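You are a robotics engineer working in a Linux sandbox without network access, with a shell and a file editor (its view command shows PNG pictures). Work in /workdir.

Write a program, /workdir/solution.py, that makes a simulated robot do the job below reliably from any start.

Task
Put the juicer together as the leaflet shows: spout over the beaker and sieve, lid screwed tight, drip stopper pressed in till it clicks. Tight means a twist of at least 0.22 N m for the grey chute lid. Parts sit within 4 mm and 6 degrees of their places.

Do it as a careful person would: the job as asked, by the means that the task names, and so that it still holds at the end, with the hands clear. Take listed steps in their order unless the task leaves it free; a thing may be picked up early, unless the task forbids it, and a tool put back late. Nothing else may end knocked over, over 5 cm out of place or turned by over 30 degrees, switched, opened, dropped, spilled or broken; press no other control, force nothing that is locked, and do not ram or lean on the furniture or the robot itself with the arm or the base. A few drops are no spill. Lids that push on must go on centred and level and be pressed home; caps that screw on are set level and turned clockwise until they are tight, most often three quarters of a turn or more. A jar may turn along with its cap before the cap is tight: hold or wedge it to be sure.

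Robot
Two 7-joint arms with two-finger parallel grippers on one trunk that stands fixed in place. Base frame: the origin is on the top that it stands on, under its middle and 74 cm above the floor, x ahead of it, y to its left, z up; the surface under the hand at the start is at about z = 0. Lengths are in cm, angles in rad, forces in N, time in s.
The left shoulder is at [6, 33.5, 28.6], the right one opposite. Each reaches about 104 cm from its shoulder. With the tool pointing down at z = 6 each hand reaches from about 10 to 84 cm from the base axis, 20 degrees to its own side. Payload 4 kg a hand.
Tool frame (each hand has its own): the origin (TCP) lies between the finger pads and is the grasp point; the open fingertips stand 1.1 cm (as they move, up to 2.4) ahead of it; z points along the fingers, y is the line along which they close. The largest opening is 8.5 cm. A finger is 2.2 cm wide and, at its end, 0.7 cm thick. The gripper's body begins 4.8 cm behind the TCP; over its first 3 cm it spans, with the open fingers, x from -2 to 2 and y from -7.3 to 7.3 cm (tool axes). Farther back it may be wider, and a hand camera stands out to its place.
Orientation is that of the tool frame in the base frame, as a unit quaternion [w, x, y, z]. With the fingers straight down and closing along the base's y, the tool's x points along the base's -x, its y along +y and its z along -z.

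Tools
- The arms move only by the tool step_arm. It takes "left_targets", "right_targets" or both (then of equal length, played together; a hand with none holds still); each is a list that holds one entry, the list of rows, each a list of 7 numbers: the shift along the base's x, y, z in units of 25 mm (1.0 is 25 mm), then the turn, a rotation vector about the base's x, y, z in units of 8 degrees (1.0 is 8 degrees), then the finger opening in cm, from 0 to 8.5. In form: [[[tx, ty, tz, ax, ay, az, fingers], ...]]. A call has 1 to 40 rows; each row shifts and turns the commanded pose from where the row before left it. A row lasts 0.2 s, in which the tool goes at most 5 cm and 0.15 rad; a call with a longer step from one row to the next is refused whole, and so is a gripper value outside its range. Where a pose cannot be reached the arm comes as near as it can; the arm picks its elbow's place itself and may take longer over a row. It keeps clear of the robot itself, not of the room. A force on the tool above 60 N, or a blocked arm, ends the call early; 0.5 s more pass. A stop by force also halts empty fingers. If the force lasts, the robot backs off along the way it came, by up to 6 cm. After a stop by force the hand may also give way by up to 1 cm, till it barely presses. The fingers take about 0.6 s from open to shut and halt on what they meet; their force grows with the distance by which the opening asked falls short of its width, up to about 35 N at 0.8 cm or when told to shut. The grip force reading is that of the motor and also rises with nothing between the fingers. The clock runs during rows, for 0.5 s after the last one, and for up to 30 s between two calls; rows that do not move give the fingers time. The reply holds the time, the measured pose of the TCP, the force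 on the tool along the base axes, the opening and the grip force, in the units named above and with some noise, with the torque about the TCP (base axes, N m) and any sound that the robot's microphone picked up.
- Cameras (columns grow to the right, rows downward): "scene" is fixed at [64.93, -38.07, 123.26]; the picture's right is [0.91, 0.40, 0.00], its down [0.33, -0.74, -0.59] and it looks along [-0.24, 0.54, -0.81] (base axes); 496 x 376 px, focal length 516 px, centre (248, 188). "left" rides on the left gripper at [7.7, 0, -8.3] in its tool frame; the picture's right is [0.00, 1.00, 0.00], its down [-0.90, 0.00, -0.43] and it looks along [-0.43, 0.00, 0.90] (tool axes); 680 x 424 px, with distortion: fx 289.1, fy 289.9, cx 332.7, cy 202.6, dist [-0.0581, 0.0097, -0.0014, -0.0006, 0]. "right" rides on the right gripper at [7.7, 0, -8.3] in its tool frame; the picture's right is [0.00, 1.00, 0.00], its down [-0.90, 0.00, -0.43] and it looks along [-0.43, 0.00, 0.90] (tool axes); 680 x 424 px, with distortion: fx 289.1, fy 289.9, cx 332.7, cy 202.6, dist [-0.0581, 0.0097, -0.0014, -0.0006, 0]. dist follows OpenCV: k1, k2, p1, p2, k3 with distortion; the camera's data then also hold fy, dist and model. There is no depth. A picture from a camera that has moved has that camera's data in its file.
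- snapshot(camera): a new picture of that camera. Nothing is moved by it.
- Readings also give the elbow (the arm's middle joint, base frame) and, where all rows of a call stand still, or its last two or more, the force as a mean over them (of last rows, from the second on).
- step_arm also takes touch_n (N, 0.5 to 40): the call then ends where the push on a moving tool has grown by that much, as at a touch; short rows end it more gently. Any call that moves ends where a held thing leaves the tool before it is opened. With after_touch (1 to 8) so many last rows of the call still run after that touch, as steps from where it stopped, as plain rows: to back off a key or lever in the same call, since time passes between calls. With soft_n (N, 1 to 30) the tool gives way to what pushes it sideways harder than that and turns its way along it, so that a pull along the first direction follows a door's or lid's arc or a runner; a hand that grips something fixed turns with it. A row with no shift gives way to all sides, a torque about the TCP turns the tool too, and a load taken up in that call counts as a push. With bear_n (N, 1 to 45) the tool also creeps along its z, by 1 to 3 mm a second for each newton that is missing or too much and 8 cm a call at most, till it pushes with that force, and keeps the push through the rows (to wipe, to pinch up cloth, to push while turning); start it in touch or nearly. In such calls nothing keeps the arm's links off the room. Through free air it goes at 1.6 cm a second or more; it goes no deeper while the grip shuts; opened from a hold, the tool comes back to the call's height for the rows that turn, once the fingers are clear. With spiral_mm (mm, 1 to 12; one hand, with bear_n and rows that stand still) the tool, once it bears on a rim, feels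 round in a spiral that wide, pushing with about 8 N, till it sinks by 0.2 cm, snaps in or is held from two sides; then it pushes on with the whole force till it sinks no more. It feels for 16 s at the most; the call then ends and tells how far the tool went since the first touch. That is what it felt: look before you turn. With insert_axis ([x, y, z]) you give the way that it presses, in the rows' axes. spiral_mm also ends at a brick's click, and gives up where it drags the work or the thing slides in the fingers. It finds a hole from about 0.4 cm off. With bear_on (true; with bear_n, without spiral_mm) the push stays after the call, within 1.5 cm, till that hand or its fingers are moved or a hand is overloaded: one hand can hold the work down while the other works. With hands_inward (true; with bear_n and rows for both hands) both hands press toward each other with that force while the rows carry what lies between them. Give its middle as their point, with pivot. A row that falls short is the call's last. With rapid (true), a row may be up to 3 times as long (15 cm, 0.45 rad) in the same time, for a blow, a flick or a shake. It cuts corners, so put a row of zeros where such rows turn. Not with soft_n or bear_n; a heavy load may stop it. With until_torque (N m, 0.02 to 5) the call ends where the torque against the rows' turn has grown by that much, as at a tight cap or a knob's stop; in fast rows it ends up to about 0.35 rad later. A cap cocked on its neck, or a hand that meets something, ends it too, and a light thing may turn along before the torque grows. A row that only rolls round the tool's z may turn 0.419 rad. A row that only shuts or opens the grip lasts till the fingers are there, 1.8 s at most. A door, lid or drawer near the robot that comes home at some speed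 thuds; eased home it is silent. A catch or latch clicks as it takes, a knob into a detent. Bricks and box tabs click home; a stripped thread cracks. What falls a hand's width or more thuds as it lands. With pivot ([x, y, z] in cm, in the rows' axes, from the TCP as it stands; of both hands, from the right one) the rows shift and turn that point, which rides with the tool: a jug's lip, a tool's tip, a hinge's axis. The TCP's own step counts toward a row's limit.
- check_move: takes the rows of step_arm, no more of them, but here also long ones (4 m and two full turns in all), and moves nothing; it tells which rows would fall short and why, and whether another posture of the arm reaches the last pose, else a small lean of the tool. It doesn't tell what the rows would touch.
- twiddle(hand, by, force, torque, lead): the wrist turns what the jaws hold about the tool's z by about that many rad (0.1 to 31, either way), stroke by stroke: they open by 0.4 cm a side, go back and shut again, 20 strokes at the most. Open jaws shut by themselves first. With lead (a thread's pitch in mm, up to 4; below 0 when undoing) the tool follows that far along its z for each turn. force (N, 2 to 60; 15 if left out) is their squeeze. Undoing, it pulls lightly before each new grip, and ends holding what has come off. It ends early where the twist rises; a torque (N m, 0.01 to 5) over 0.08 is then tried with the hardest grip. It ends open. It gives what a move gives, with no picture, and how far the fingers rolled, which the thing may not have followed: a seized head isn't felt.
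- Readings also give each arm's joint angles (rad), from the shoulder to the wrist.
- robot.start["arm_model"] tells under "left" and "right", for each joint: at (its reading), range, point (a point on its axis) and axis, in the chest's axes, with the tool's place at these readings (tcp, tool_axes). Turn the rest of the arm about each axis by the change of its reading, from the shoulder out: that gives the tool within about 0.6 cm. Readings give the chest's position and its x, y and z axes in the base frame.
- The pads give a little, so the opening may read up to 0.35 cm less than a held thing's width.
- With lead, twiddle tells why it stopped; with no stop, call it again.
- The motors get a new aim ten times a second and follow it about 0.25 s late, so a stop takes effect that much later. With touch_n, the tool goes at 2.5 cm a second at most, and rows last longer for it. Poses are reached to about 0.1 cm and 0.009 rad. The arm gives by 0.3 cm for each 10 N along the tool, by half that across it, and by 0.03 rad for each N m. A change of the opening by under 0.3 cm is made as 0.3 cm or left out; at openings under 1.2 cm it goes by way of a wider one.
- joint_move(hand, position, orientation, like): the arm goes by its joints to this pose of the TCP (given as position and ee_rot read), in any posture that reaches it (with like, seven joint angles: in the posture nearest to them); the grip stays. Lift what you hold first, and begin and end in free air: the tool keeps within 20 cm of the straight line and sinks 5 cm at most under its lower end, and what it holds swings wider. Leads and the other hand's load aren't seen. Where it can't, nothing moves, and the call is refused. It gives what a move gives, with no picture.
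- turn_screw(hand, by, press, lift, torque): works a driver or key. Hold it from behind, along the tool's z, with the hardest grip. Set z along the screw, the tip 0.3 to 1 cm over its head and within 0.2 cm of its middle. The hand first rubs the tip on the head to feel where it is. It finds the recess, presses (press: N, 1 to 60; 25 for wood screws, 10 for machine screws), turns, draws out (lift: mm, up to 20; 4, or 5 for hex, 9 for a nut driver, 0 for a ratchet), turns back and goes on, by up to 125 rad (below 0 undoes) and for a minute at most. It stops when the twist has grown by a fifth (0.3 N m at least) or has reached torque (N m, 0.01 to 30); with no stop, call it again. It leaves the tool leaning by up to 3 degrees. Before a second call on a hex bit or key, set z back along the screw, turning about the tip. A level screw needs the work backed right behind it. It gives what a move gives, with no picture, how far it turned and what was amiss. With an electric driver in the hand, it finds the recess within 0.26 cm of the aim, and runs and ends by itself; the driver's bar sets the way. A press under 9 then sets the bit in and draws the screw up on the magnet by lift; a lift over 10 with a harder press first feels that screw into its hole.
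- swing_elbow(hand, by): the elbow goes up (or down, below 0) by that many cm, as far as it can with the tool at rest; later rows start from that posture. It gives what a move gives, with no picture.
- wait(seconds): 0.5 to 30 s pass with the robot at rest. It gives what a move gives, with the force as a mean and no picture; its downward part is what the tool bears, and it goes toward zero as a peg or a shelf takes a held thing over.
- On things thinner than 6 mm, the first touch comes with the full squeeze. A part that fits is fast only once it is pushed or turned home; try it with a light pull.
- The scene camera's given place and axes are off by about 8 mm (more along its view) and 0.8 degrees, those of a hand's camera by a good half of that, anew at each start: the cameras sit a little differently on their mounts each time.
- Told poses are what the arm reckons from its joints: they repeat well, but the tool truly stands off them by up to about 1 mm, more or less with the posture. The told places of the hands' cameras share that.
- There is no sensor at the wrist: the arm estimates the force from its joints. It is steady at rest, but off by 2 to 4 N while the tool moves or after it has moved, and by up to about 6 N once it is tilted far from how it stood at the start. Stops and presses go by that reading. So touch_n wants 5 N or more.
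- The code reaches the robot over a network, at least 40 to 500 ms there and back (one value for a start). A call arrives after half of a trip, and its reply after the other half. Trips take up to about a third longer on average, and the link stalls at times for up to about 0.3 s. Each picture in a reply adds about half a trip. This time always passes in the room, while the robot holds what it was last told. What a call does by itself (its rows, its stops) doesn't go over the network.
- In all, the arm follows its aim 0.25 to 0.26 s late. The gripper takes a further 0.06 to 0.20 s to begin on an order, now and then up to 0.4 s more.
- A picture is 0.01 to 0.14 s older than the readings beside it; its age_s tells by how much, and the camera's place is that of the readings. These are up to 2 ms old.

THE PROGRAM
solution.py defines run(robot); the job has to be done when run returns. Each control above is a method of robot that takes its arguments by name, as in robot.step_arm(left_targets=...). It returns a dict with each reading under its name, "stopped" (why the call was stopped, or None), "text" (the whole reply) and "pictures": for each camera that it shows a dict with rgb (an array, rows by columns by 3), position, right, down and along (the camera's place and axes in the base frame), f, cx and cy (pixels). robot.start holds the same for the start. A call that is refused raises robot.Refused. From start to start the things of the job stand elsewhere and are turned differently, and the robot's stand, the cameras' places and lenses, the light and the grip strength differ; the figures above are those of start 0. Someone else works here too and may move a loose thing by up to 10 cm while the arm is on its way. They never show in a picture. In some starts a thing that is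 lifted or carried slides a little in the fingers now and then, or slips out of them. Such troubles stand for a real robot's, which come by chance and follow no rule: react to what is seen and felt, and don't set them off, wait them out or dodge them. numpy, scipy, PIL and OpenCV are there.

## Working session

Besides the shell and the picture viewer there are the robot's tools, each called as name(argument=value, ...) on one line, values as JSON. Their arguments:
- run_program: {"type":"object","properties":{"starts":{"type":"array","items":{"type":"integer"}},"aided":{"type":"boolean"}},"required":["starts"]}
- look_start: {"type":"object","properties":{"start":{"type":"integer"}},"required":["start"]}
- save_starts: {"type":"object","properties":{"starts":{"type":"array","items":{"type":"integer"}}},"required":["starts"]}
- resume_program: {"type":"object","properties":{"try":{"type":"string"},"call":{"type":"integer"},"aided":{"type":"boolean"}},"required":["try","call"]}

Start 0 reads:
time: 0.0
left_position: [41.8, 48.07, 29.79]
left_ee_rot: [0.0, 0.0, 1.0, 0.0]
left_ft_force: [0.0, 0.0, 0.0]
left_moment: [0.0, 0.0, 0.0]
left_opening: 8.5
left_finger_force: 0.1
left_joint angles: [0.056, 0.222, 0.572, 1.669, -0.124, 1.29, -2.601]
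left_elbow: [15.61, 33.09, 69.59]
right_position: [37.5, 3.29, 35.53]
right_ee_rot: [0.0, 0.0, 1.0, 0.0]
right_ft_force: [0.0, 0.0, 0.0]
right_moment: [0.0, 0.0, 0.0]
right_opening: 8.5
right_finger_force: 0.1
right_joint angles: [0.902, 0.405, 0.08, 1.192, -0.031, 1.546, 2.313]
right_elbow: [16.7, -20.3, 67.18]
chest position: [-0.0, -0.02, 28.58]
chest axes: [[1.0, 0.0, 0.0], [0.0, 1.0, 0.0], [0.0, 0.0, 1.0]]
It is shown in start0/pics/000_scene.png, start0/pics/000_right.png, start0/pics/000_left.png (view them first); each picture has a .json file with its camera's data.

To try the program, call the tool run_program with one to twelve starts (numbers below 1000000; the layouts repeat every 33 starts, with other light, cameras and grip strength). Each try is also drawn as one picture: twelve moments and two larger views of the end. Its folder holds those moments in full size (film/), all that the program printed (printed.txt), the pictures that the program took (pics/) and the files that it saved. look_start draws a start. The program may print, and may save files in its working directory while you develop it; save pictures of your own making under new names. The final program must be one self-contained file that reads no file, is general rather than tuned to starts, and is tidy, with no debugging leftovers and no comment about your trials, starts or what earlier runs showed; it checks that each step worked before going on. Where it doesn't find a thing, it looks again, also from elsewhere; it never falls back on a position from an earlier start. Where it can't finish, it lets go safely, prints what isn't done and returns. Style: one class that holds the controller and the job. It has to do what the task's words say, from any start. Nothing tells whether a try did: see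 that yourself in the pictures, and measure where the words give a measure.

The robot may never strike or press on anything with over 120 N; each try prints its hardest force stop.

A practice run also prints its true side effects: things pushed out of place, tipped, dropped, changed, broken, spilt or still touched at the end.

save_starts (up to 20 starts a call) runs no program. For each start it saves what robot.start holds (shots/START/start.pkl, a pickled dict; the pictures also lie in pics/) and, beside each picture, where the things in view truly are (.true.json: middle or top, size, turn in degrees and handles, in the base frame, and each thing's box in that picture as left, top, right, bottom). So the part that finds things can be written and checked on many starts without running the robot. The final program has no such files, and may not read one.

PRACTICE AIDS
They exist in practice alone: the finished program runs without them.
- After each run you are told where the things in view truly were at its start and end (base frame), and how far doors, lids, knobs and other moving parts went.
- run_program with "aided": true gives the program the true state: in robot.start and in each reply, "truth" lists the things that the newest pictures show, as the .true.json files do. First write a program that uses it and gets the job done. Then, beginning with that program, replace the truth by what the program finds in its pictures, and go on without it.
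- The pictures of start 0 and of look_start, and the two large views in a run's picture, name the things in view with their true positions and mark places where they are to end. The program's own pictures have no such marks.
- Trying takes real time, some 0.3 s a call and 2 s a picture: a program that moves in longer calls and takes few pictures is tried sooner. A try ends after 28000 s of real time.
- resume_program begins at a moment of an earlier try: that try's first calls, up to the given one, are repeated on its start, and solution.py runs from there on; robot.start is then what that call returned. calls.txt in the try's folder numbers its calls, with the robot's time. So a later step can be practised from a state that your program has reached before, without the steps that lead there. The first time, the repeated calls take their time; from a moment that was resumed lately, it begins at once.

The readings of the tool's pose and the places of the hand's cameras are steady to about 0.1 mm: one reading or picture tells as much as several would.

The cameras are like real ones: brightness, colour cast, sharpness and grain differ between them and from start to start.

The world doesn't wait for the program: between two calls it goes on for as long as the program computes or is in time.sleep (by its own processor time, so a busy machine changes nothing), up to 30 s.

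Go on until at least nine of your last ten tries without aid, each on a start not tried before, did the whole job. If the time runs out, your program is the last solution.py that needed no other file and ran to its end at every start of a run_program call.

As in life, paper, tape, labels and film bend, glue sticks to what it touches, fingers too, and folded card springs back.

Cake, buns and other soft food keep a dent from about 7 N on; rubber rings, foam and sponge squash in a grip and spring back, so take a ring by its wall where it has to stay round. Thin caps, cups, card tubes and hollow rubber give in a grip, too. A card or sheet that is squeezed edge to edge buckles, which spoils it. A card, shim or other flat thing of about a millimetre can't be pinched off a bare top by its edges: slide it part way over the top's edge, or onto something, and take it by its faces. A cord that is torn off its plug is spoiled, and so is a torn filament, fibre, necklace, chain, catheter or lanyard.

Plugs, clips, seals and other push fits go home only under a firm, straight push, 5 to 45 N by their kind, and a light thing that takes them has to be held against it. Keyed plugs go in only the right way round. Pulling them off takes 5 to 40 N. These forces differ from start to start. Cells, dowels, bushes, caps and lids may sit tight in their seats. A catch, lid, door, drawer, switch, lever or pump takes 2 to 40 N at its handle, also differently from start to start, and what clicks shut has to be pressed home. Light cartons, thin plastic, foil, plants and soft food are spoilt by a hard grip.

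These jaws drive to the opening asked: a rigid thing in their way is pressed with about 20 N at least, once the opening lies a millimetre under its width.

```bash
cd /workdir; ls -laR . | head -60; for f in start0/pics/*.json; do echo $f; cat $f; echo; done; nproc; free -g; python3 -c "import cv2, numpy, scipy; print(cv2.__version__, numpy.__version__, scipy.__version__)"; pip list 2>/dev/null
```

```text
.:
total 16
drwxr-xr-x  4 agent agent 4096 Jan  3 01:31 .
drwxr-xr-x 22 root  root  4096 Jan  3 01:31 ..
drwxr-xr-x  2 agent agent 4096 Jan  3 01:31 pics
drwxr-xr-x  3 agent agent 4096 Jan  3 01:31 start0

./pics:
total 8
drwxr-xr-x 2 agent agent 4096 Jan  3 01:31 .
drwxr-xr-x 4 agent agent 4096 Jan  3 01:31 ..

./start0:
total 12
drwxr-xr-x 3 agent agent 4096 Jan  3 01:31 .
drwxr-xr-x 4 agent agent 4096 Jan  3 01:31 ..
drwxr-xr-x 2 agent agent 4096 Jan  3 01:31 pics

./start0/pics:
total 1040
drwxr-xr-x 2 agent agent   4096 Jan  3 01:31 .
drwxr-xr-x 3 agent agent   4096 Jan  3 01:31 ..
-rw-r--r-- 1 agent agent    273 Jan  1  1970 000_left.json
-rw-r--r-- 1 agent agent 318804 Jan  1  1970 000_left.png
-rw-r--r-- 1 agent agent    272 Jan  1  1970 000_right.json
-rw-r--r-- 1 agent agent 418914 Jan  1  1970 000_right.png
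-rw-r--r-- 1 agent agent    195 Jan  1  1970 000_scene.json
-rw-r--r-- 1 agent agent 302159 Jan  1  1970 000_scene.png
start0/pics/000_left.json
{"position": [34.16, 47.98, 38.07], "right": [-0.0016, 1.0, -0.0014], "down": [0.9027, 0.002, 0.4303], "along": [0.4303, -0.0006, -0.9027], "f": 289.1, "cx": 332.7, "cy": 202.6, "fy": 289.9, "dist": [-0.0581, 0.0097, -0.0014, -0.0006, 0], "model": "radial", "age_s": 0.035}
start0/pics/000_right.json
{"position": [29.81, 3.23, 43.84], "right": [-0.0008, 1.0, -0.0006], "down": [0.9025, 0.001, 0.4306], "along": [0.4306, -0.0001, -0.9025], "f": 289.1, "cx": 332.7, "cy": 202.6, "fy": 289.9, "dist": [-0.0581, 0.0097, -0.0014, -0.0006, 0], "model": "radial", "age_s": 0.033}
start0/pics/000_scene.json
{"position": [64.93, -38.07, 123.26], "right": [0.9148, 0.404, 0.0], "down": [0.3259, -0.7381, -0.5907], "along": [-0.2386, 0.5404, -0.8069], "f": 516.5, "cx": 248.0, "cy": 188.0, "age_s": 0.078}
2
               total        used        free      shared  buff/cache   available
Mem:               3           0           3           0           0           3
Swap:              0           0           0
4.12.0 2.3.5 1.16.1
```

View /workdir/start0/pics/000_scene.png

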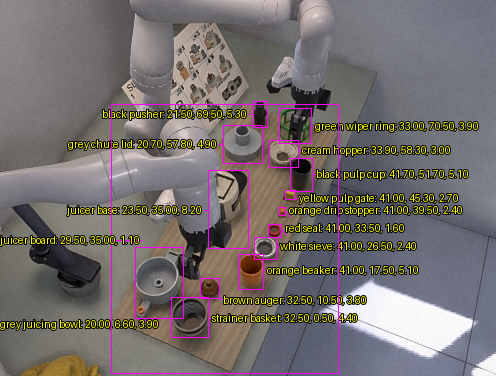

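View /workdir/start0/pics/000_right.png

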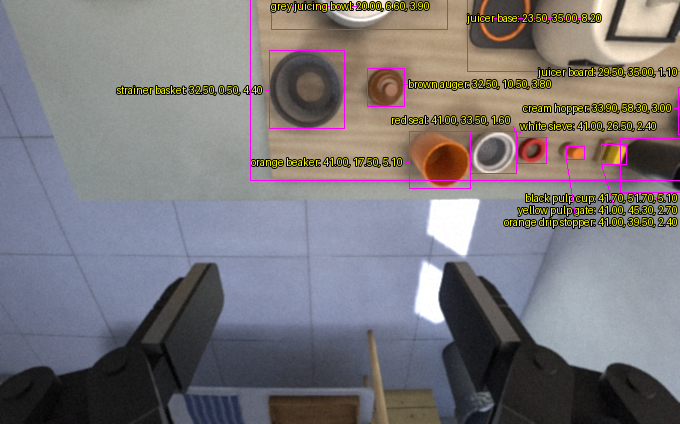

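View /workdir/start0/pics/000_left.png

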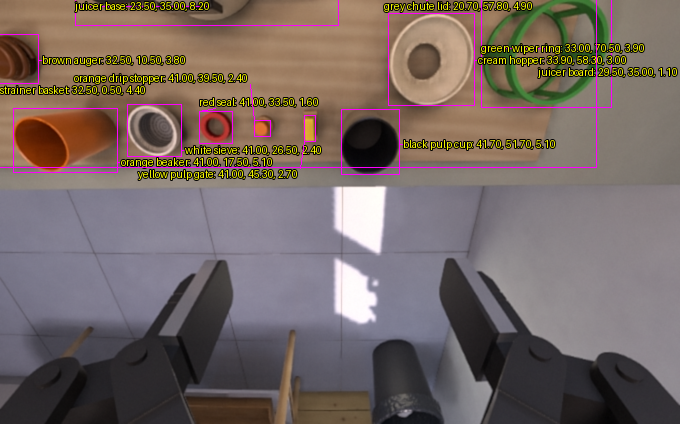

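save_starts(starts=[0,1,2,3,4,5,6,7,8,9,10,11,12,13,14,15,16,17,18,19])

```text
shots/0: start.pkl, pics/000_scene.true.json, pics/000_right.true.json, pics/000_left.true.json
shots/1: start.pkl, pics/000_scene.true.json, pics/000_right.true.json, pics/000_left.true.json
shots/2: start.pkl, pics/000_scene.true.json, pics/000_right.true.json, pics/000_left.true.json
shots/3: start.pkl, pics/000_scene.true.json, pics/000_right.true.json, pics/000_left.true.json
shots/4: start.pkl, pics/000_scene.true.json, pics/000_right.true.json, pics/000_left.true.json
shots/5: start.pkl, pics/000_scene.true.json, pics/000_right.true.json, pics/000_left.true.json
shots/6: start.pkl, pics/000_scene.true.json, pics/000_right.true.json, pics/000_left.true.json
shots/7: start.pkl, pics/000_scene.true.json, pics/000_right.true.json, pics/000_left.true.json
shots/8: start.pkl, pics/000_scene.true.json, pics/000_right.true.json, pics/000_left.true.json
shots/9: start.pkl, pics/000_scene.true.json, pics/000_right.true.json, pics/000_left.true.json
shots/10: start.pkl, pics/000_scene.true.json, pics/000_right.true.json, pics/000_left.true.json
shots/11: start.pkl, pics/000_scene.true.json, pics/000_right.true.json, pics/000_left.true.json
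shots/12: start.pkl, pics/000_scene.true.json, pics/000_right.true.json, pics/000_left.true.json
shots/13: start.pkl, pics/000_scene.true.json, pics/000_right.true.json, pics/000_left.true.json
shots/14: start.pkl, pics/000_scene.true.json, pics/000_right.true.json, pics/000_left.true.json
shots/15: start.pkl, pics/000_scene.true.json, pics/000_right.true.json, pics/000_left.true.json
shots/16: start.pkl, pics/000_scene.true.json, pics/000_right.true.json, pics/000_left.true.json
shots/17: start.pkl, pics/000_scene.true.json, pics/000_right.true.json, pics/000_left.true.json
shots/18: start.pkl, pics/000_scene.true.json, pics/000_right.true.json, pics/000_left.true.json
shots/19: start.pkl, pics/000_scene.true.json, pics/000_right.true.json, pics/000_left.true.json
```

look_start(start=1)

```text
time: 0.0
left_position: [43.39, 61.46, 28.84]
left_ee_rot: [0.0, 0.0, 1.0, 0.0]
left_ft_force: [0.0, 0.0, 0.0]
left_moment: [0.0, 0.0, 0.0]
left_opening: 8.53
left_finger_force: 0.1
left_joint angles: [-0.391, 0.412, 0.4, 1.421, -0.161, 1.34, -2.344]
left_elbow: [21.6, 39.99, 67.01]
right_position: [37.53, 2.25, 37.47]
right_ee_rot: [0.0, 0.0, 1.0, 0.0]
right_ft_force: [0.0, 0.0, 0.0]
right_moment: [0.0, 0.0, 0.0]
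right_opening: 8.53
right_finger_force: 0.1
right_joint angles: [0.874, 0.386, 0.061, 1.159, -0.023, 1.599, 2.323]
right_elbow: [16.59, -21.21, 67.62]
chest position: [0.01, 0.01, 28.57]
chest axes: [[1.0, 0.0, 0.0], [0.0, 1.0, 0.0], [0.0, 0.0, 1.0]]
pictures: runs/002_start1/pics/000_scene.png, runs/002_start1/pics/000_right.png, runs/002_start1/pics/000_left.png
```

```bash
cd /workdir; ls -R shots/0 runs; cat shots/0/pics/000_scene.true.json; echo; python3 -c "
import pickle
s=pickle.load(open('shots/0/start.pkl','rb'))
for k,v in s.items():
    if k=='pictures':
        for c,p in v.items(): print(c,{a:(b.shape if a=='rgb' else b) for a,b in p.items()})
    else: print(k,v)
"
```

```text
runs:
002_start1

runs/002_start1:
pics

runs/002_start1/pics:
000_left.json
000_left.png
000_right.json
000_right.png
000_scene.json
000_scene.png

shots/0:
pics
start.pkl

shots/0/pics:
000_left.json
000_left.png
000_left.true.json
000_right.json
000_right.png
000_right.true.json
000_scene.json
000_scene.png
000_scene.true.json
{"time_s": 0.0, "things": [{"name": "orange beaker", "centre": [41.0, 17.5, 5.1], "size": [5.8, 5.8, 8.4], "yaw": 90.0, "tilt": 0, "foot_top_z": [0.9, 9.3], "box": [239, 254, 263, 289]}, {"name": "black pulp cup", "centre": [41.7, 51.7, 5.1], "size": [5.8, 5.8, 8.4], "yaw": 90.0, "tilt": 0, "foot_top_z": [0.9, 9.3], "box": [290, 158, 312, 191]}, {"name": "white sieve", "centre": [41.0, 26.5, 2.4], "size": [5.9, 5.9, 2.9], "yaw": 90.0, "tilt": 0, "foot_top_z": [0.9, 3.8], "box": [254, 237, 276, 259]}, {"name": "grey juicing bowl", "centre": [20.0, 6.6, 3.9], "size": [19.8, 10.8, 6.0], "yaw": 90.0, "tilt": 0, "foot_top_z": [0.9, 6.9], "box": [135, 247, 183, 318]}, {"name": "red seal", "centre": [41.0, 33.5, 1.6], "size": [3.6, 3.6, 1.3], "yaw": 90.0, "tilt":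 0, "foot_top_z": [0.9, 2.2], "box": [268, 224, 281, 237]}, {"name": "green wiper ring", "centre": [33.0, 70.5, 3.9], "size": [9.8, 9.8, 6.0], "yaw": 90.0, "tilt": 0, "foot_top_z": [0.9, 6.9], "box": [279, 108, 311, 143]}, {"name": "strainer basket", "centre": [32.5, 0.5, 4.4], "size": [8.5, 8.5, 7.0], "yaw": 90.0, "tilt": 0, "foot_top_z": [0.9, 7.9], "box": [171, 297, 208, 337]}, {"name": "brown auger", "centre": [32.5, 10.5, 3.8], "size": [4.7, 4.7, 5.8], "yaw": 90.0, "tilt": 0, "foot_top_z": [0.9, 6.7], "box": [200, 278, 219, 298]}, {"name": "cream hopper", "centre": [33.9, 58.3, 3.0], "size": [8.6, 8.6, 4.2], "yaw": 90.0, "tilt": 0, "foot_top_z": [0.9, 5.1], "box": [269, 140, 298, 167]}, {"name": "black pusher", "centre": [21.5, 69.5, 5.3], "size": [4.5, 4.5, 8.8], "yaw": 90.0, "tilt": 0, "foot_top_z": [0.9, 9.7], "box": [253, 101, 267, 127]}, {"name": "yellow pulp gate", "centre": [41.0, 45.3, 2.7], "size": [1.2, 2.6, 3.6], "yaw": 90.0, "tilt": 0, "foot_top_z": [0.9, 4.5], "box": [285, 190, 295, 199]}, {"name": "grey chute lid", "centre": [20.7, 57.8, 4.9], "size": [11.7, 11.7, 8.0], "yaw": 90.0, "tilt": 0, "foot_top_z": [0.9, 8.9], "box": [223, 125, 262, 163]}, {"name": "orange drip stopper", "centre": [41.0, 39.5, 2.4], "size": [1.7, 1.7, 2.4], "yaw": 90.0, "tilt": 0, "foot_top_z": [1.2, 3.6], "box": [279, 207, 285, 215]}, {"name": "juicer base", "centre": [23.5, 35.0, 8.2], "size": [27.6, 12.0, 14.6], "yaw": 90.0, "tilt": 0, "foot_top_z": [0.9, 15.5], "box": [208, 170, 248, 248]}, {"name": "juicer board", "centre": [29.5, 35.0, 1.1], "size": [82.0, 33.0, 2.1], "yaw": 90.0, "tilt": 0, "foot_top_z": [0.0, 2.1], "box": [111, 104, 338, 373]}]}
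stopped None
text time: 0.0
left_position: [41.8, 48.07, 29.79]
left_ee_rot: [0.0, 0.0, 1.0, 0.0]
left_ft_force: [0.0, 0.0, 0.0]
left_moment: [0.0, 0.0, 0.0]
left_opening: 8.5
left_finger_force: 0.1
left_joint angles: [0.056, 0.222, 0.572, 1.669, -0.124, 1.29, -2.601]
left_elbow: [15.61, 33.09, 69.59]
right_position: [37.5, 3.29, 35.53]
right_ee_rot: [0.0, 0.0, 1.0, 0.0]
right_ft_force: [0.0, 0.0, 0.0]
right_moment: [0.0, 0.0, 0.0]
right_opening: 8.5
right_finger_force: 0.1
right_joint angles: [0.902, 0.405, 0.08, 1.192, -0.031, 1.546, 2.313]
right_elbow: [16.7, -20.3, 67.18]
chest position: [-0.0, -0.02, 28.58]
chest axes: [[1.0, 0.0, 0.0], [0.0, 1.0, 0.0], [0.0, 0.0, 1.0]]
time 0.0
left_position [41.8, 48.07, 29.79]
left_ee_rot [0.0, 0.0, 1.0, 0.0]
left_ft_force [0.0, 0.0, 0.0]
left_moment [0.0, 0.0, 0.0]
left_opening 8.5
left_finger_force 0.1
left_joint angles [0.056, 0.222, 0.572, 1.669, -0.124, 1.29, -2.601]
left_elbow [15.61, 33.09, 69.59]
right_position [37.5, 3.29, 35.53]
right_ee_rot [0.0, 0.0, 1.0, 0.0]
right_ft_force [0.0, 0.0, 0.0]
right_moment [0.0, 0.0, 0.0]
right_opening 8.5
right_finger_force 0.1
right_joint angles [0.902, 0.405, 0.08, 1.192, -0.031, 1.546, 2.313]
right_elbow [16.7, -20.3, 67.18]
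chest position [-0.0, -0.02, 28.58]
chest axes [[1.0, 0.0, 0.0], [0.0, 1.0, 0.0], [0.0, 0.0, 1.0]]
scene {'position': array([ 64.93, -38.07, 123.26]), 'right': array([0.9148, 0.404 , 0.    ]), 'down': array([ 0.3259, -0.7381, -0.5907]), 'along': array([-0.2386,  0.5404, -0.8069]), 'f': 516.5, 'cx': 248.0, 'cy': 188.0, 'age_s': 0.078, 'rgb': (376, 496, 3)}
right {'position': array([29.81,  3.23, 43.84]), 'right': array([-8.e-04,  1.e+00, -6.e-04]), 'down': array([0.9025, 0.001 , 0.4306]), 'along': array([ 4.306e-01, -1.000e-04, -9.025e-01]), 'f': 289.1, 'cx': 332.7, 'cy': 202.6, 'fy': 289.9, 'dist': array([-0.0581,  0.0097, -0.0014, -0.0006,  0.    ]), 'model': 'radial', 'age_s': 0.033, 'rgb': (424, 680, 3)}
left {'position': array([34.16, 47.98, 38.07]), 'right': array([-0.0016,  1.    , -0.0014]), 'down': array([0.9027, 0.002 , 0.4303]), 'along': array([ 4.303e-01, -6.000e-04, -9.027e-01]), 'f': 289.1, 'cx': 332.7, 'cy': 202.6, 'fy': 289.9, 'dist': array([-0.0581,  0.0097, -0.0014, -0.0006,  0.    ]), 'model': 'radial', 'age_s': 0.035, 'rgb': (424, 680, 3)}
arm_model {'left': {'at': [0.0555, 0.22131, 0.57299, 1.66784, -0.12462, 1.28927, -2.60106], 'range': [[-3.05433, 3.05433], [-2.19911, 2.19911], [-3.05433, 3.05433], [0.03491, 2.53073], [-3.05433, 3.05433], [-2.04204, 2.04204], [-3.05433, 3.05433]], 'point': [[6.0, 33.0, -12.83], [6.03, 33.54, 0.0], [10.68, 33.92, 20.53], [15.6, 33.11, 40.98], [33.07, 42.86, 35.1], [41.8, 48.09, 32.16], [41.8, 48.06, 15.41]], 'axis': [[0.0, 0.0, -1.0], [0.0555, 0.9985, 0.0], [0.2192, -0.0122, 0.9756], [-0.4814, 0.8684, 0.119], [0.8234, 0.4946, -0.2782], [-0.515, 0.8572, -0.0003], [-0.0001, -0.0005, -1.0]], 'slides': [False, False, False, False, False, False, False], 'tcp': [41.8, 48.06, 1.21], 'tool_axes': [[-1.0, -0.0005, 0.0001], [-0.0005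, 1.0, -0.0005], [-0.0001, -0.0005, -1.0]]}, 'right': {'at': [0.90268, 0.40457, 0.08063, 1.19154, -0.03159, 1.54619, 2.31343], 'range': [[-3.05433, 3.05433], [-2.19911, 2.19911], [-3.05433, 3.05433], [0.03491, 2.53073], [-3.05433, 3.05433], [-2.04204, 2.04204], [-3.05433, 3.05433]], 'point': [[6.0, -33.0, -12.83], [6.42, -33.33, 0.0], [12.05, -27.23, 19.34], [16.71, -20.3, 38.66], [30.34, -4.52, 38.14], [37.49, 3.29, 37.88], [37.49, 3.31, 21.14]], 'axis': [[0.0, 0.0, 1.0], [-0.785, 0.6195, 0.0], [-0.2439, -0.309, -0.9193], [-0.7366, 0.6756, -0.0317], [-0.6763, -0.7362, 0.0241], [-0.7364, 0.6765, -0.0002], [-0.0004, -0.0002, 1.0]], 'slides': [False, False, False, False, False, False, False], 'tcp': [37.49, 3.31, 6.93], 'tool_axes': [[-1.0, 0.0005, -0.0004], [0.0005, 1.0, 0.0002], [0.0004, 0.0002, -1.0]]}}
```

View /workdir/runs/002_start1/pics/000_scene.png

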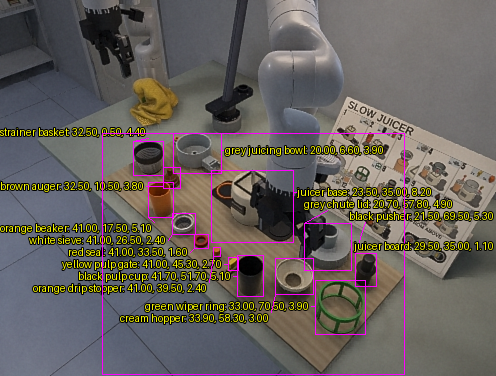

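```bash
cd /workdir; python3 -c "
import json,pickle
for i in range(20):
    t={}
    for c in ['scene','left','right']:
        for th in json.load(open(f'shots/{i}/pics/000_{c}.true.json'))['things']: t[th['name']]=th
    s=pickle.load(open(f'shots/{i}/start.pkl','rb'))
    print(i, s['left_position'], s['right_position'], s['chest position'], s['pictures']['scene']['position'])
    print('   ', '; '.join(f\"{n.split()[-1]} {v['centre']} {v['yaw']}\" for n,v in sorted(t.items())))
"
python3 -c "
from PIL import Image
im=Image.new('RGB',(496*4,376*5))
for i in range(20):
    im.paste(Image.open(f'/workdir/shots/{i}/pics/000_scene.png'),((i%4)*496,(i//4)*376))
im.save('/workdir/pics/scenes.png')
"
```

```text
0 [41.8, 48.07, 29.79] [37.5, 3.29, 35.53] [-0.0, -0.02, 28.58] [ 64.93 -38.07 123.26]
    cup [41.7, 51.7, 5.1] 90.0; pusher [21.5, 69.5, 5.3] 90.0; auger [32.5, 10.5, 3.8] 90.0; hopper [33.9, 58.3, 3.0] 90.0; ring [33.0, 70.5, 3.9] 90.0; lid [20.7, 57.8, 4.9] 90.0; bowl [20.0, 6.6, 3.9] 90.0; base [23.5, 35.0, 8.2] 90.0; board [29.5, 35.0, 1.1] 90.0; beaker [41.0, 17.5, 5.1] 90.0; stopper [41.0, 39.5, 2.4] 90.0; seal [41.0, 33.5, 1.6] 90.0; basket [32.5, 0.5, 4.4] 90.0; sieve [41.0, 26.5, 2.4] 90.0; gate [41.0, 45.3, 2.7] 90.0
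1 [43.39, 61.46, 28.84] [37.53, 2.25, 37.47] [0.01, 0.01, 28.57] [82.11 90.82 86.47]
    cup [41.7, 51.7, 5.1] 90.0; pusher [21.5, 69.5, 5.3] 90.0; auger [32.5, 10.5, 3.8] 90.0; hopper [33.9, 58.3, 3.0] 90.0; ring [33.0, 70.5, 3.9] 90.0; lid [20.7, 57.8, 4.9] 90.0; bowl [20.0, 6.6, 3.9] 90.0; base [23.5, 35.0, 8.2] 90.0; board [29.5, 35.0, 1.1] 90.0; beaker [41.0, 17.5, 5.1] 90.0; stopper [41.0, 39.5, 2.4] 90.0; seal [41.0, 33.5, 1.6] 90.0; basket [32.5, 0.5, 4.4] 90.0; sieve [41.0, 26.5, 2.4] 90.0; gate [41.0, 45.3, 2.7] 90.0
2 [39.97, 51.91, 32.22] [37.04, 6.52, 26.34] [0.0, 0.01, 28.57] [127.55 -28.88  89.52]
    cup [41.7, 51.7, 5.1] 90.0; pusher [21.5, 69.5, 5.3] 90.0; auger [32.5, 10.5, 3.8] 90.0; hopper [33.9, 58.3, 3.0] 90.0; ring [33.0, 70.5, 3.9] 90.0; lid [20.7, 57.8, 4.9] 90.0; bowl [20.0, 6.6, 3.9] 90.0; base [23.5, 35.0, 8.2] 90.0; board [29.5, 35.0, 1.1] 90.0; beaker [41.0, 17.5, 5.1] 90.0; stopper [41.0, 39.5, 2.4] 90.0; seal [41.0, 33.5, 1.6] 90.0; basket [32.5, 0.5, 4.4] 90.0; sieve [41.0, 26.5, 2.4] 90.0; gate [41.0, 45.3, 2.7] 90.0
3 [42.35, 62.17, 32.76] [37.18, 5.74, 34.23] [-0.0, 0.01, 28.57] [109.3  -37.01 102.06]
    cup [41.7, 51.7, 5.1] 90.0; pusher [21.5, 69.5, 5.3] 90.0; auger [32.5, 10.5, 3.8] 90.0; hopper [33.9, 58.3, 3.0] 90.0; ring [33.0, 70.5, 3.9] 90.0; lid [20.7, 57.8, 4.9] 90.0; bowl [20.0, 6.6, 3.9] 90.0; base [23.5, 35.0, 8.2] 90.0; board [29.5, 35.0, 1.1] 90.0; beaker [41.0, 17.5, 5.1] 90.0; stopper [41.0, 39.5, 2.4] 90.0; seal [41.0, 33.5, 1.6] 90.0; basket [32.5, 0.5, 4.4] 90.0; sieve [41.0, 26.5, 2.4] 90.0; gate [41.0, 45.3, 2.7] 90.0
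4 [37.19, 45.4, 37.35] [37.41, 3.83, 26.43] [-0.01, -0.0, 28.58] [ 91.29 -39.82 113.27]
    cup [41.7, 51.7, 5.1] 90.0; pusher [21.5, 69.5, 5.3] 90.0; auger [32.5, 10.5, 3.8] 90.0; hopper [33.9, 58.3, 3.0] 90.0; ring [33.0, 70.5, 3.9] 90.0; lid [20.7, 57.8, 4.9] 90.0; bowl [20.0, 6.6, 3.9] 90.0; base [23.5, 35.0, 8.2] 90.0; board [29.5, 35.0, 1.1] 90.0; beaker [41.0, 17.5, 5.1] 90.0; stopper [41.0, 39.5, 2.4] 90.0; seal [41.0, 33.5, 1.6] 90.0; basket [32.5, 0.5, 4.4] 90.0; sieve [41.0, 26.5, 2.4] 90.0; gate [41.0, 45.3, 2.7] 90.0
5 [40.89, 52.14, 39.29] [37.56, 2.94, 32.39] [-0.01, 0.0, 28.57] [84.04 85.76 88.76]
    cup [41.7, 51.7, 5.1] 90.0; pusher [21.5, 69.5, 5.3] 90.0; auger [32.5, 10.5, 3.8] 90.0; hopper [33.9, 58.3, 3.0] 90.0; ring [33.0, 70.5, 3.9] 90.0; lid [20.7, 57.8, 4.9] 90.0; bowl [20.0, 6.6, 3.9] 90.0; base [23.5, 35.0, 8.2] 90.0; board [29.5, 35.0, 1.1] 90.0; beaker [41.0, 17.5, 5.1] 90.0; stopper [41.0, 39.5, 2.4] 90.0; seal [41.0, 33.5, 1.6] 90.0; basket [32.5, 0.5, 4.4] 90.0; sieve [41.0, 26.5, 2.4] 90.0; gate [41.0, 45.3, 2.7] 90.0
6 [38.12, 49.78, 32.43] [37.15, 5.98, 34.49] [-0.0, -0.01, 28.59] [86.95 86.58 86.33]
    cup [41.7, 51.7, 5.1] 90.0; pusher [21.5, 69.5, 5.3] 90.0; auger [32.5, 10.5, 3.8] 90.0; hopper [33.9, 58.3, 3.0] 90.0; ring [33.0, 70.5, 3.9] 90.0; lid [20.7, 57.8, 4.9] 90.0; bowl [20.0, 6.6, 3.9] 90.0; base [23.5, 35.0, 8.2] 90.0; board [29.5, 35.0, 1.1] 90.0; beaker [41.0, 17.5, 5.1] 90.0; stopper [41.0, 39.5, 2.4] 90.0; seal [41.0, 33.5, 1.6] 90.0; basket [32.5, 0.5, 4.4] 90.0; sieve [41.0, 26.5, 2.4] 90.0; gate [41.0, 45.3, 2.7] 90.0
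7 [35.5, 51.58, 36.2] [37.58, 0.28, 33.55] [-0.01, -0.02, 28.56] [ 82.56 -17.58  86.33]
    cup [41.7, 51.7, 5.1] 90.0; pusher [21.5, 69.5, 5.3] 90.0; auger [32.5, 10.5, 3.8] 90.0; hopper [33.9, 58.3, 3.0] 90.0; ring [33.0, 70.5, 3.9] 90.0; lid [20.7, 57.8, 4.9] 90.0; bowl [20.0, 6.6, 3.9] 90.0; base [23.5, 35.0, 8.2] 90.0; board [29.5, 35.0, 1.1] 90.0; beaker [41.0, 17.5, 5.1] 90.0; stopper [41.0, 39.5, 2.4] 90.0; seal [41.0, 33.5, 1.6] 90.0; basket [32.5, 0.5, 4.4] 90.0; sieve [41.0, 26.5, 2.4] 90.0; gate [41.0, 45.3, 2.7] 90.0
8 [36.51, 46.01, 38.59] [37.56, 2.44, 26.38] [0.01, -0.0, 28.57] [ 93.44 -46.53 105.94]
    cup [41.7, 51.7, 5.1] 90.0; pusher [21.5, 69.5, 5.3] 90.0; auger [32.5, 10.5, 3.8] 90.0; hopper [33.9, 58.3, 3.0] 90.0; ring [33.0, 70.5, 3.9] 90.0; lid [20.7, 57.8, 4.9] 90.0; bowl [20.0, 6.6, 3.9] 90.0; base [23.5, 35.0, 8.2] 90.0; board [29.5, 35.0, 1.1] 90.0; beaker [41.0, 17.5, 5.1] 90.0; stopper [41.0, 39.5, 2.4] 90.0; seal [41.0, 33.5, 1.6] 90.0; basket [32.5, 0.5, 4.4] 90.0; sieve [41.0, 26.5, 2.4] 90.0; gate [41.0, 45.3, 2.7] 90.0
9 [35.4, 46.5, 38.31] [37.1, 5.93, 29.85] [0.0, 0.0, 28.57] [86.26 87.19 87.66]
    cup [41.7, 51.7, 5.1] 90.0; pusher [21.5, 69.5, 5.3] 90.0; auger [32.5, 10.5, 3.8] 90.0; hopper [33.9, 58.3, 3.0] 90.0; ring [33.0, 70.5, 3.9] 90.0; lid [20.7, 57.8, 4.9] 90.0; bowl [20.0, 6.6, 3.9] 90.0; base [23.5, 35.0, 8.2] 90.0; board [29.5, 35.0, 1.1] 90.0; beaker [41.0, 17.5, 5.1] 90.0; stopper [41.0, 39.5, 2.4] 90.0; seal [41.0, 33.5, 1.6] 90.0; basket [32.5, 0.5, 4.4] 90.0; sieve [41.0, 26.5, 2.4] 90.0; gate [41.0, 45.3, 2.7] 90.0
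10 [39.68, 48.52, 37.43] [37.39, 4.07, 28.71] [0.01, -0.01, 28.58] [101.01 -40.28 106.3 ]
    cup [41.7, 51.7, 5.1] 90.0; pusher [21.5, 69.5, 5.3] 90.0; auger [32.5, 10.5, 3.8] 90.0; hopper [33.9, 58.3, 3.0] 90.0; ring [33.0, 70.5, 3.9] 90.0; lid [20.7, 57.8, 4.9] 90.0; bowl [20.0, 6.6, 3.9] 90.0; base [23.5, 35.0, 8.2] 90.0; board [29.5, 35.0, 1.1] 90.0; beaker [41.0, 17.5, 5.1] 90.0; stopper [41.0, 39.5, 2.4] 90.0; seal [41.0, 33.5, 1.6] 90.0; basket [32.5, 0.5, 4.4] 90.0; sieve [41.0, 26.5, 2.4] 90.0; gate [41.0, 45.3, 2.7] 90.0
11 [39.08, 49.02, 35.85] [37.5, 2.88, 32.89] [0.0, -0.01, 28.59] [85.05 66.06 92.6 ]
    cup [41.7, 51.7, 5.1] 90.0; pusher [21.5, 69.5, 5.3] 90.0; auger [32.5, 10.5, 3.8] 90.0; hopper [33.9, 58.3, 3.0] 90.0; ring [33.0, 70.5, 3.9] 90.0; lid [20.7, 57.8, 4.9] 90.0; bowl [20.0, 6.6, 3.9] 90.0; base [23.5, 35.0, 8.2] 90.0; board [29.5, 35.0, 1.1] 90.0; beaker [41.0, 17.5, 5.1] 90.0; stopper [41.0, 39.5, 2.4] 90.0; seal [41.0, 33.5, 1.6] 90.0; basket [32.5, 0.5, 4.4] 90.0; sieve [41.0, 26.5, 2.4] 90.0; gate [41.0, 45.3, 2.7] 90.0
12 [37.86, 57.7, 35.14] [37.05, 6.48, 26.4] [0.0, 0.01, 28.59] [106.13 -11.42  67.59]
    cup [41.7, 51.7, 5.1] 90.0; pusher [21.5, 69.5, 5.3] 90.0; auger [32.5, 10.5, 3.8] 90.0; hopper [33.9, 58.3, 3.0] 90.0; ring [33.0, 70.5, 3.9] 90.0; lid [20.7, 57.8, 4.9] 90.0; bowl [20.0, 6.6, 3.9] 90.0; base [23.5, 35.0, 8.2] 90.0; board [29.5, 35.0, 1.1] 90.0; beaker [41.0, 17.5, 5.1] 90.0; stopper [41.0, 39.5, 2.4] 90.0; seal [41.0, 33.5, 1.6] 90.0; basket [32.5, 0.5, 4.4] 90.0; sieve [41.0, 26.5, 2.4] 90.0; gate [41.0, 45.3, 2.7] 90.0
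13 [33.98, 52.72, 36.57] [45.92, 2.37, 36.01] [-0.0, -0.0, 28.59] [ 75.07 -23.47  86.44]
    cup [41.7, 51.7, 5.1] 90.0; pusher [21.5, 69.5, 5.3] 90.0; auger [32.5, 10.5, 3.8] 90.0; hopper [33.9, 58.3, 3.0] 90.0; ring [33.0, 70.5, 3.9] 90.0; lid [20.7, 57.8, 4.9] 90.0; bowl [20.0, 6.6, 3.9] 90.0; base [23.5, 35.0, 8.2] 90.0; board [29.5, 35.0, 1.1] 90.0; beaker [41.0, 17.5, 5.1] 90.0; stopper [41.0, 39.5, 2.4] 90.0; seal [41.0, 33.5, 1.6] 90.0; basket [32.5, 0.5, 4.4] 90.0; sieve [41.0, 26.5, 2.4] 90.0; gate [41.0, 45.3, 2.7] 90.0
14 [35.32, 51.78, 37.34] [45.26, 8.07, 32.32] [-0.01, -0.01, 28.57] [113.79 -37.76  97.73]
    cup [41.7, 51.7, 5.1] 90.0; pusher [21.5, 69.5, 5.3] 90.0; auger [32.5, 10.5, 3.8] 90.0; hopper [33.9, 58.3, 3.0] 90.0; ring [33.0, 70.5, 3.9] 90.0; lid [20.7, 57.8, 4.9] 90.0; bowl [20.0, 6.6, 3.9] 90.0; base [23.5, 35.0, 8.2] 90.0; board [29.5, 35.0, 1.1] 90.0; beaker [41.0, 17.5, 5.1] 90.0; stopper [41.0, 39.5, 2.4] 90.0; seal [41.0, 33.5, 1.6] 90.0; basket [32.5, 0.5, 4.4] 90.0; sieve [41.0, 26.5, 2.4] 90.0; gate [41.0, 45.3, 2.7] 90.0
15 [35.59, 51.62, 35.95] [37.62, 0.04, 30.29] [-0.01, 0.01, 28.59] [118.87 -39.44  90.43]
    cup [41.7, 51.7, 5.1] 90.0; pusher [21.5, 69.5, 5.3] 90.0; auger [32.5, 10.5, 3.8] 90.0; hopper [33.9, 58.3, 3.0] 90.0; ring [33.0, 70.5, 3.9] 90.0; lid [20.7, 57.8, 4.9] 90.0; bowl [20.0, 6.6, 3.9] 90.0; base [23.5, 35.0, 8.2] 90.0; board [29.5, 35.0, 1.1] 90.0; beaker [41.0, 17.5, 5.1] 90.0; stopper [41.0, 39.5, 2.4] 90.0; seal [41.0, 33.5, 1.6] 90.0; basket [32.5, 0.5, 4.4] 90.0; sieve [41.0, 26.5, 2.4] 90.0; gate [41.0, 45.3, 2.7] 90.0
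16 [41.57, 57.87, 35.04] [36.88, 7.35, 32.08] [0.02, -0.01, 28.59] [109.27 -51.63  86.22]
    cup [41.7, 51.7, 5.1] 90.0; pusher [21.5, 69.5, 5.3] 90.0; auger [32.5, 10.5, 3.8] 90.0; hopper [33.9, 58.3, 3.0] 90.0; ring [33.0, 70.5, 3.9] 90.0; lid [20.7, 57.8, 4.9] 90.0; bowl [20.0, 6.6, 3.9] 90.0; base [23.5, 35.0, 8.2] 90.0; board [29.5, 35.0, 1.1] 90.0; beaker [41.0, 17.5, 5.1] 90.0; stopper [41.0, 39.5, 2.4] 90.0; seal [41.0, 33.5, 1.6] 90.0; basket [32.5, 0.5, 4.4] 90.0; sieve [41.0, 26.5, 2.4] 90.0; gate [41.0, 45.3, 2.7] 90.0
17 [39.65, 48.55, 39.22] [37.43, 3.83, 26.43] [-0.01, 0.02, 28.59] [76.77 87.28 93.79]
    cup [41.7, 51.7, 5.1] 90.0; pusher [21.5, 69.5, 5.3] 90.0; auger [32.5, 10.5, 3.8] 90.0; hopper [33.9, 58.3, 3.0] 90.0; ring [33.0, 70.5, 3.9] 90.0; lid [20.7, 57.8, 4.9] 90.0; bowl [20.0, 6.6, 3.9] 90.0; base [23.5, 35.0, 8.2] 90.0; board [29.5, 35.0, 1.1] 90.0; beaker [41.0, 17.5, 5.1] 90.0; stopper [41.0, 39.5, 2.4] 90.0; seal [41.0, 33.5, 1.6] 90.0; basket [32.5, 0.5, 4.4] 90.0; sieve [41.0, 26.5, 2.4] 90.0; gate [41.0, 45.3, 2.7] 90.0
18 [38.03, 58.32, 34.58] [37.33, 4.61, 29.47] [0.0, -0.01, 28.58] [ 78.61 -34.45  71.21]
    cup [41.7, 51.7, 5.1] 90.0; pusher [21.5, 69.5, 5.3] 90.0; auger [32.5, 10.5, 3.8] 90.0; hopper [33.9, 58.3, 3.0] 90.0; ring [33.0, 70.5, 3.9] 90.0; lid [20.7, 57.8, 4.9] 90.0; bowl [20.0, 6.6, 3.9] 90.0; base [23.5, 35.0, 8.2] 90.0; board [29.5, 35.0, 1.1] 90.0; beaker [41.0, 17.5, 5.1] 90.0; stopper [41.0, 39.5, 2.4] 90.0; seal [41.0, 33.5, 1.6] 90.0; basket [32.5, 0.5, 4.4] 90.0; sieve [41.0, 26.5, 2.4] 90.0; gate [41.0, 45.3, 2.7] 90.0
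19 [39.74, 52.29, 35.98] [37.24, 5.4, 26.39] [-0.01, -0.01, 28.58] [ 86.6  -24.71  76.5 ]
    cup [41.7, 51.7, 5.1] 90.0; pusher [21.5, 69.5, 5.3] 90.0; auger [32.5, 10.5, 3.8] 90.0; hopper [33.9, 58.3, 3.0] 90.0; ring [33.0, 70.5, 3.9] 90.0; lid [20.7, 57.8, 4.9] 90.0; bowl [20.0, 6.6, 3.9] 90.0; base [23.5, 35.0, 8.2] 90.0; board [29.5, 35.0, 1.1] 90.0; beaker [41.0, 17.5, 5.1] 90.0; stopper [41.0, 39.5, 2.4] 90.0; seal [41.0, 33.5, 1.6] 90.0; basket [32.5, 0.5, 4.4] 90.0; sieve [41.0, 26.5, 2.4] 90.0; gate [41.0, 45.3, 2.7] 90.0
```

View /workdir/pics/scenes.png

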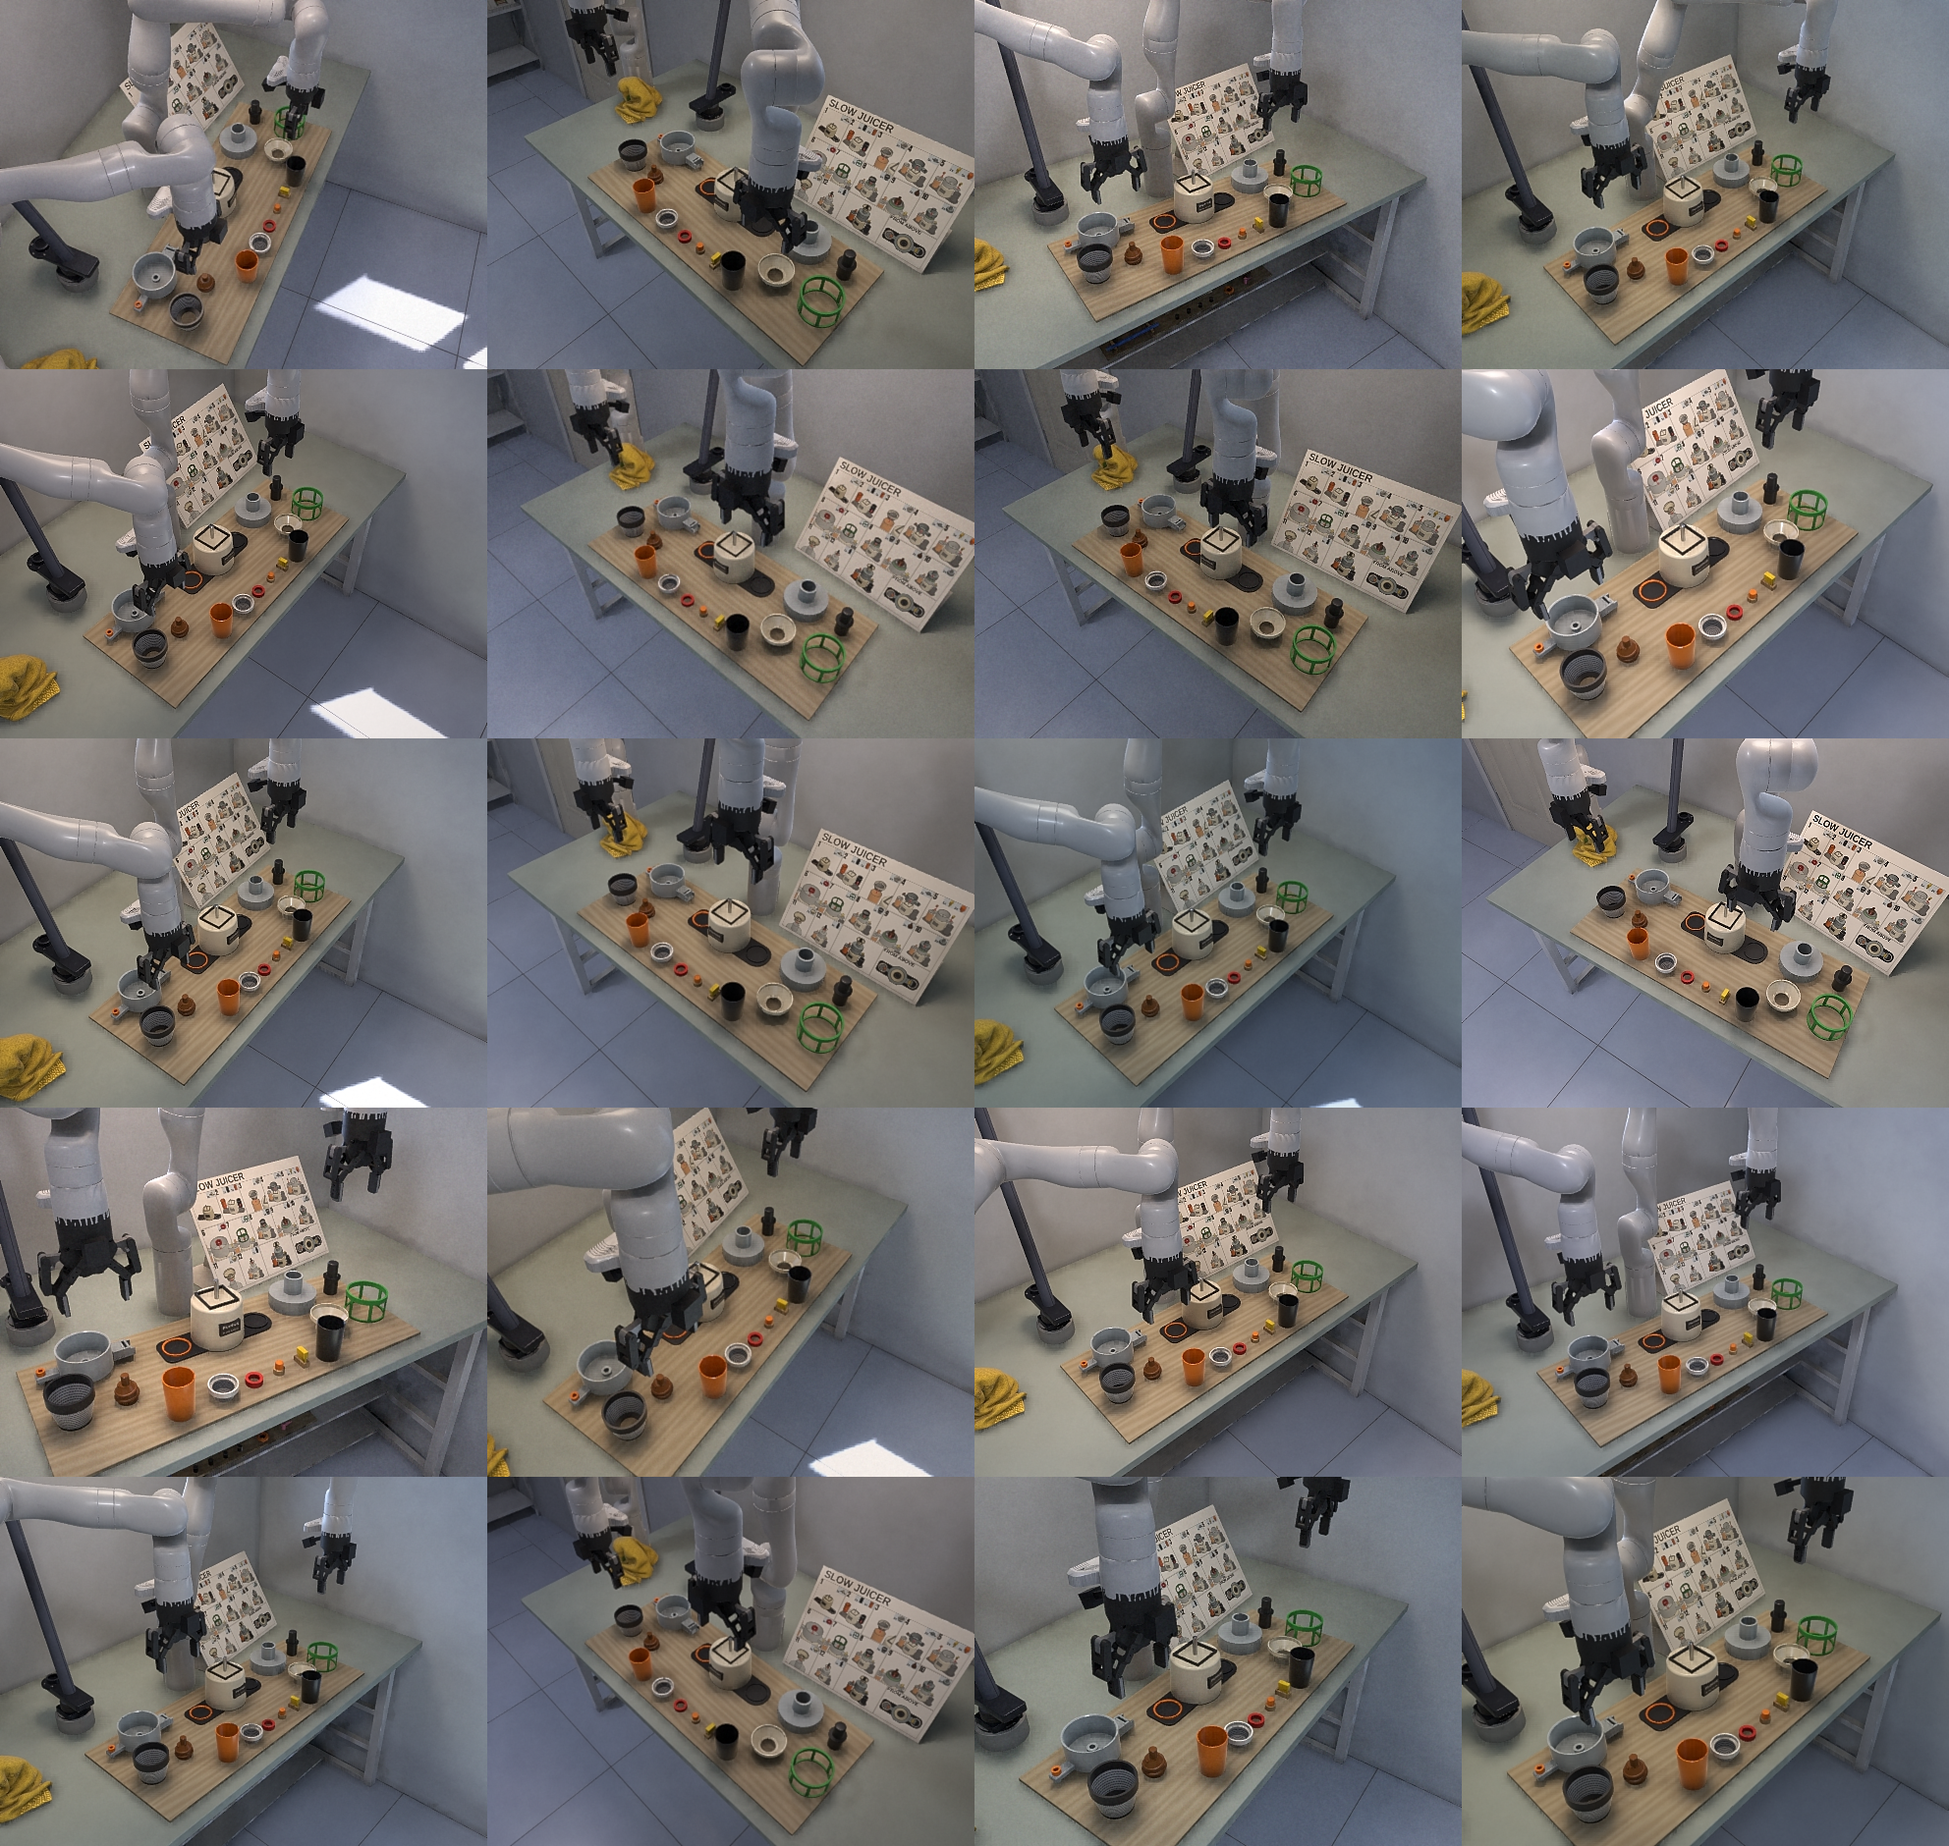

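save_starts(starts=[20,21,22,23,24,25,26,27,28,29,30,31,32,33,34])

```text
shots/20: start.pkl, pics/000_scene.true.json, pics/000_right.true.json, pics/000_left.true.json
shots/21: start.pkl, pics/000_scene.true.json, pics/000_right.true.json, pics/000_left.true.json
shots/22: start.pkl, pics/000_scene.true.json, pics/000_right.true.json, pics/000_left.true.json
shots/23: start.pkl, pics/000_scene.true.json, pics/000_right.true.json, pics/000_left.true.json
shots/24: start.pkl, pics/000_scene.true.json, pics/000_right.true.json, pics/000_left.true.json
shots/25: start.pkl, pics/000_scene.true.json, pics/000_right.true.json, pics/000_left.true.json
shots/26: start.pkl, pics/000_scene.true.json, pics/000_right.true.json, pics/000_left.true.json
shots/27: start.pkl, pics/000_scene.true.json, pics/000_right.true.json, pics/000_left.true.json
shots/28: start.pkl, pics/000_scene.true.json, pics/000_right.true.json, pics/000_left.true.json
shots/29: start.pkl, pics/000_scene.true.json, pics/000_right.true.json, pics/000_left.true.json
shots/30: start.pkl, pics/000_scene.true.json, pics/000_right.true.json, pics/000_left.true.json
shots/31: start.pkl, pics/000_scene.true.json, pics/000_right.true.json, pics/000_left.true.json
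shots/32: start.pkl, pics/000_scene.true.json, pics/000_right.true.json, pics/000_left.true.json
shots/33: start.pkl, pics/000_scene.true.json, pics/000_right.true.json, pics/000_left.true.json
shots/34: start.pkl, pics/000_scene.true.json, pics/000_right.true.json, pics/000_left.true.json
```

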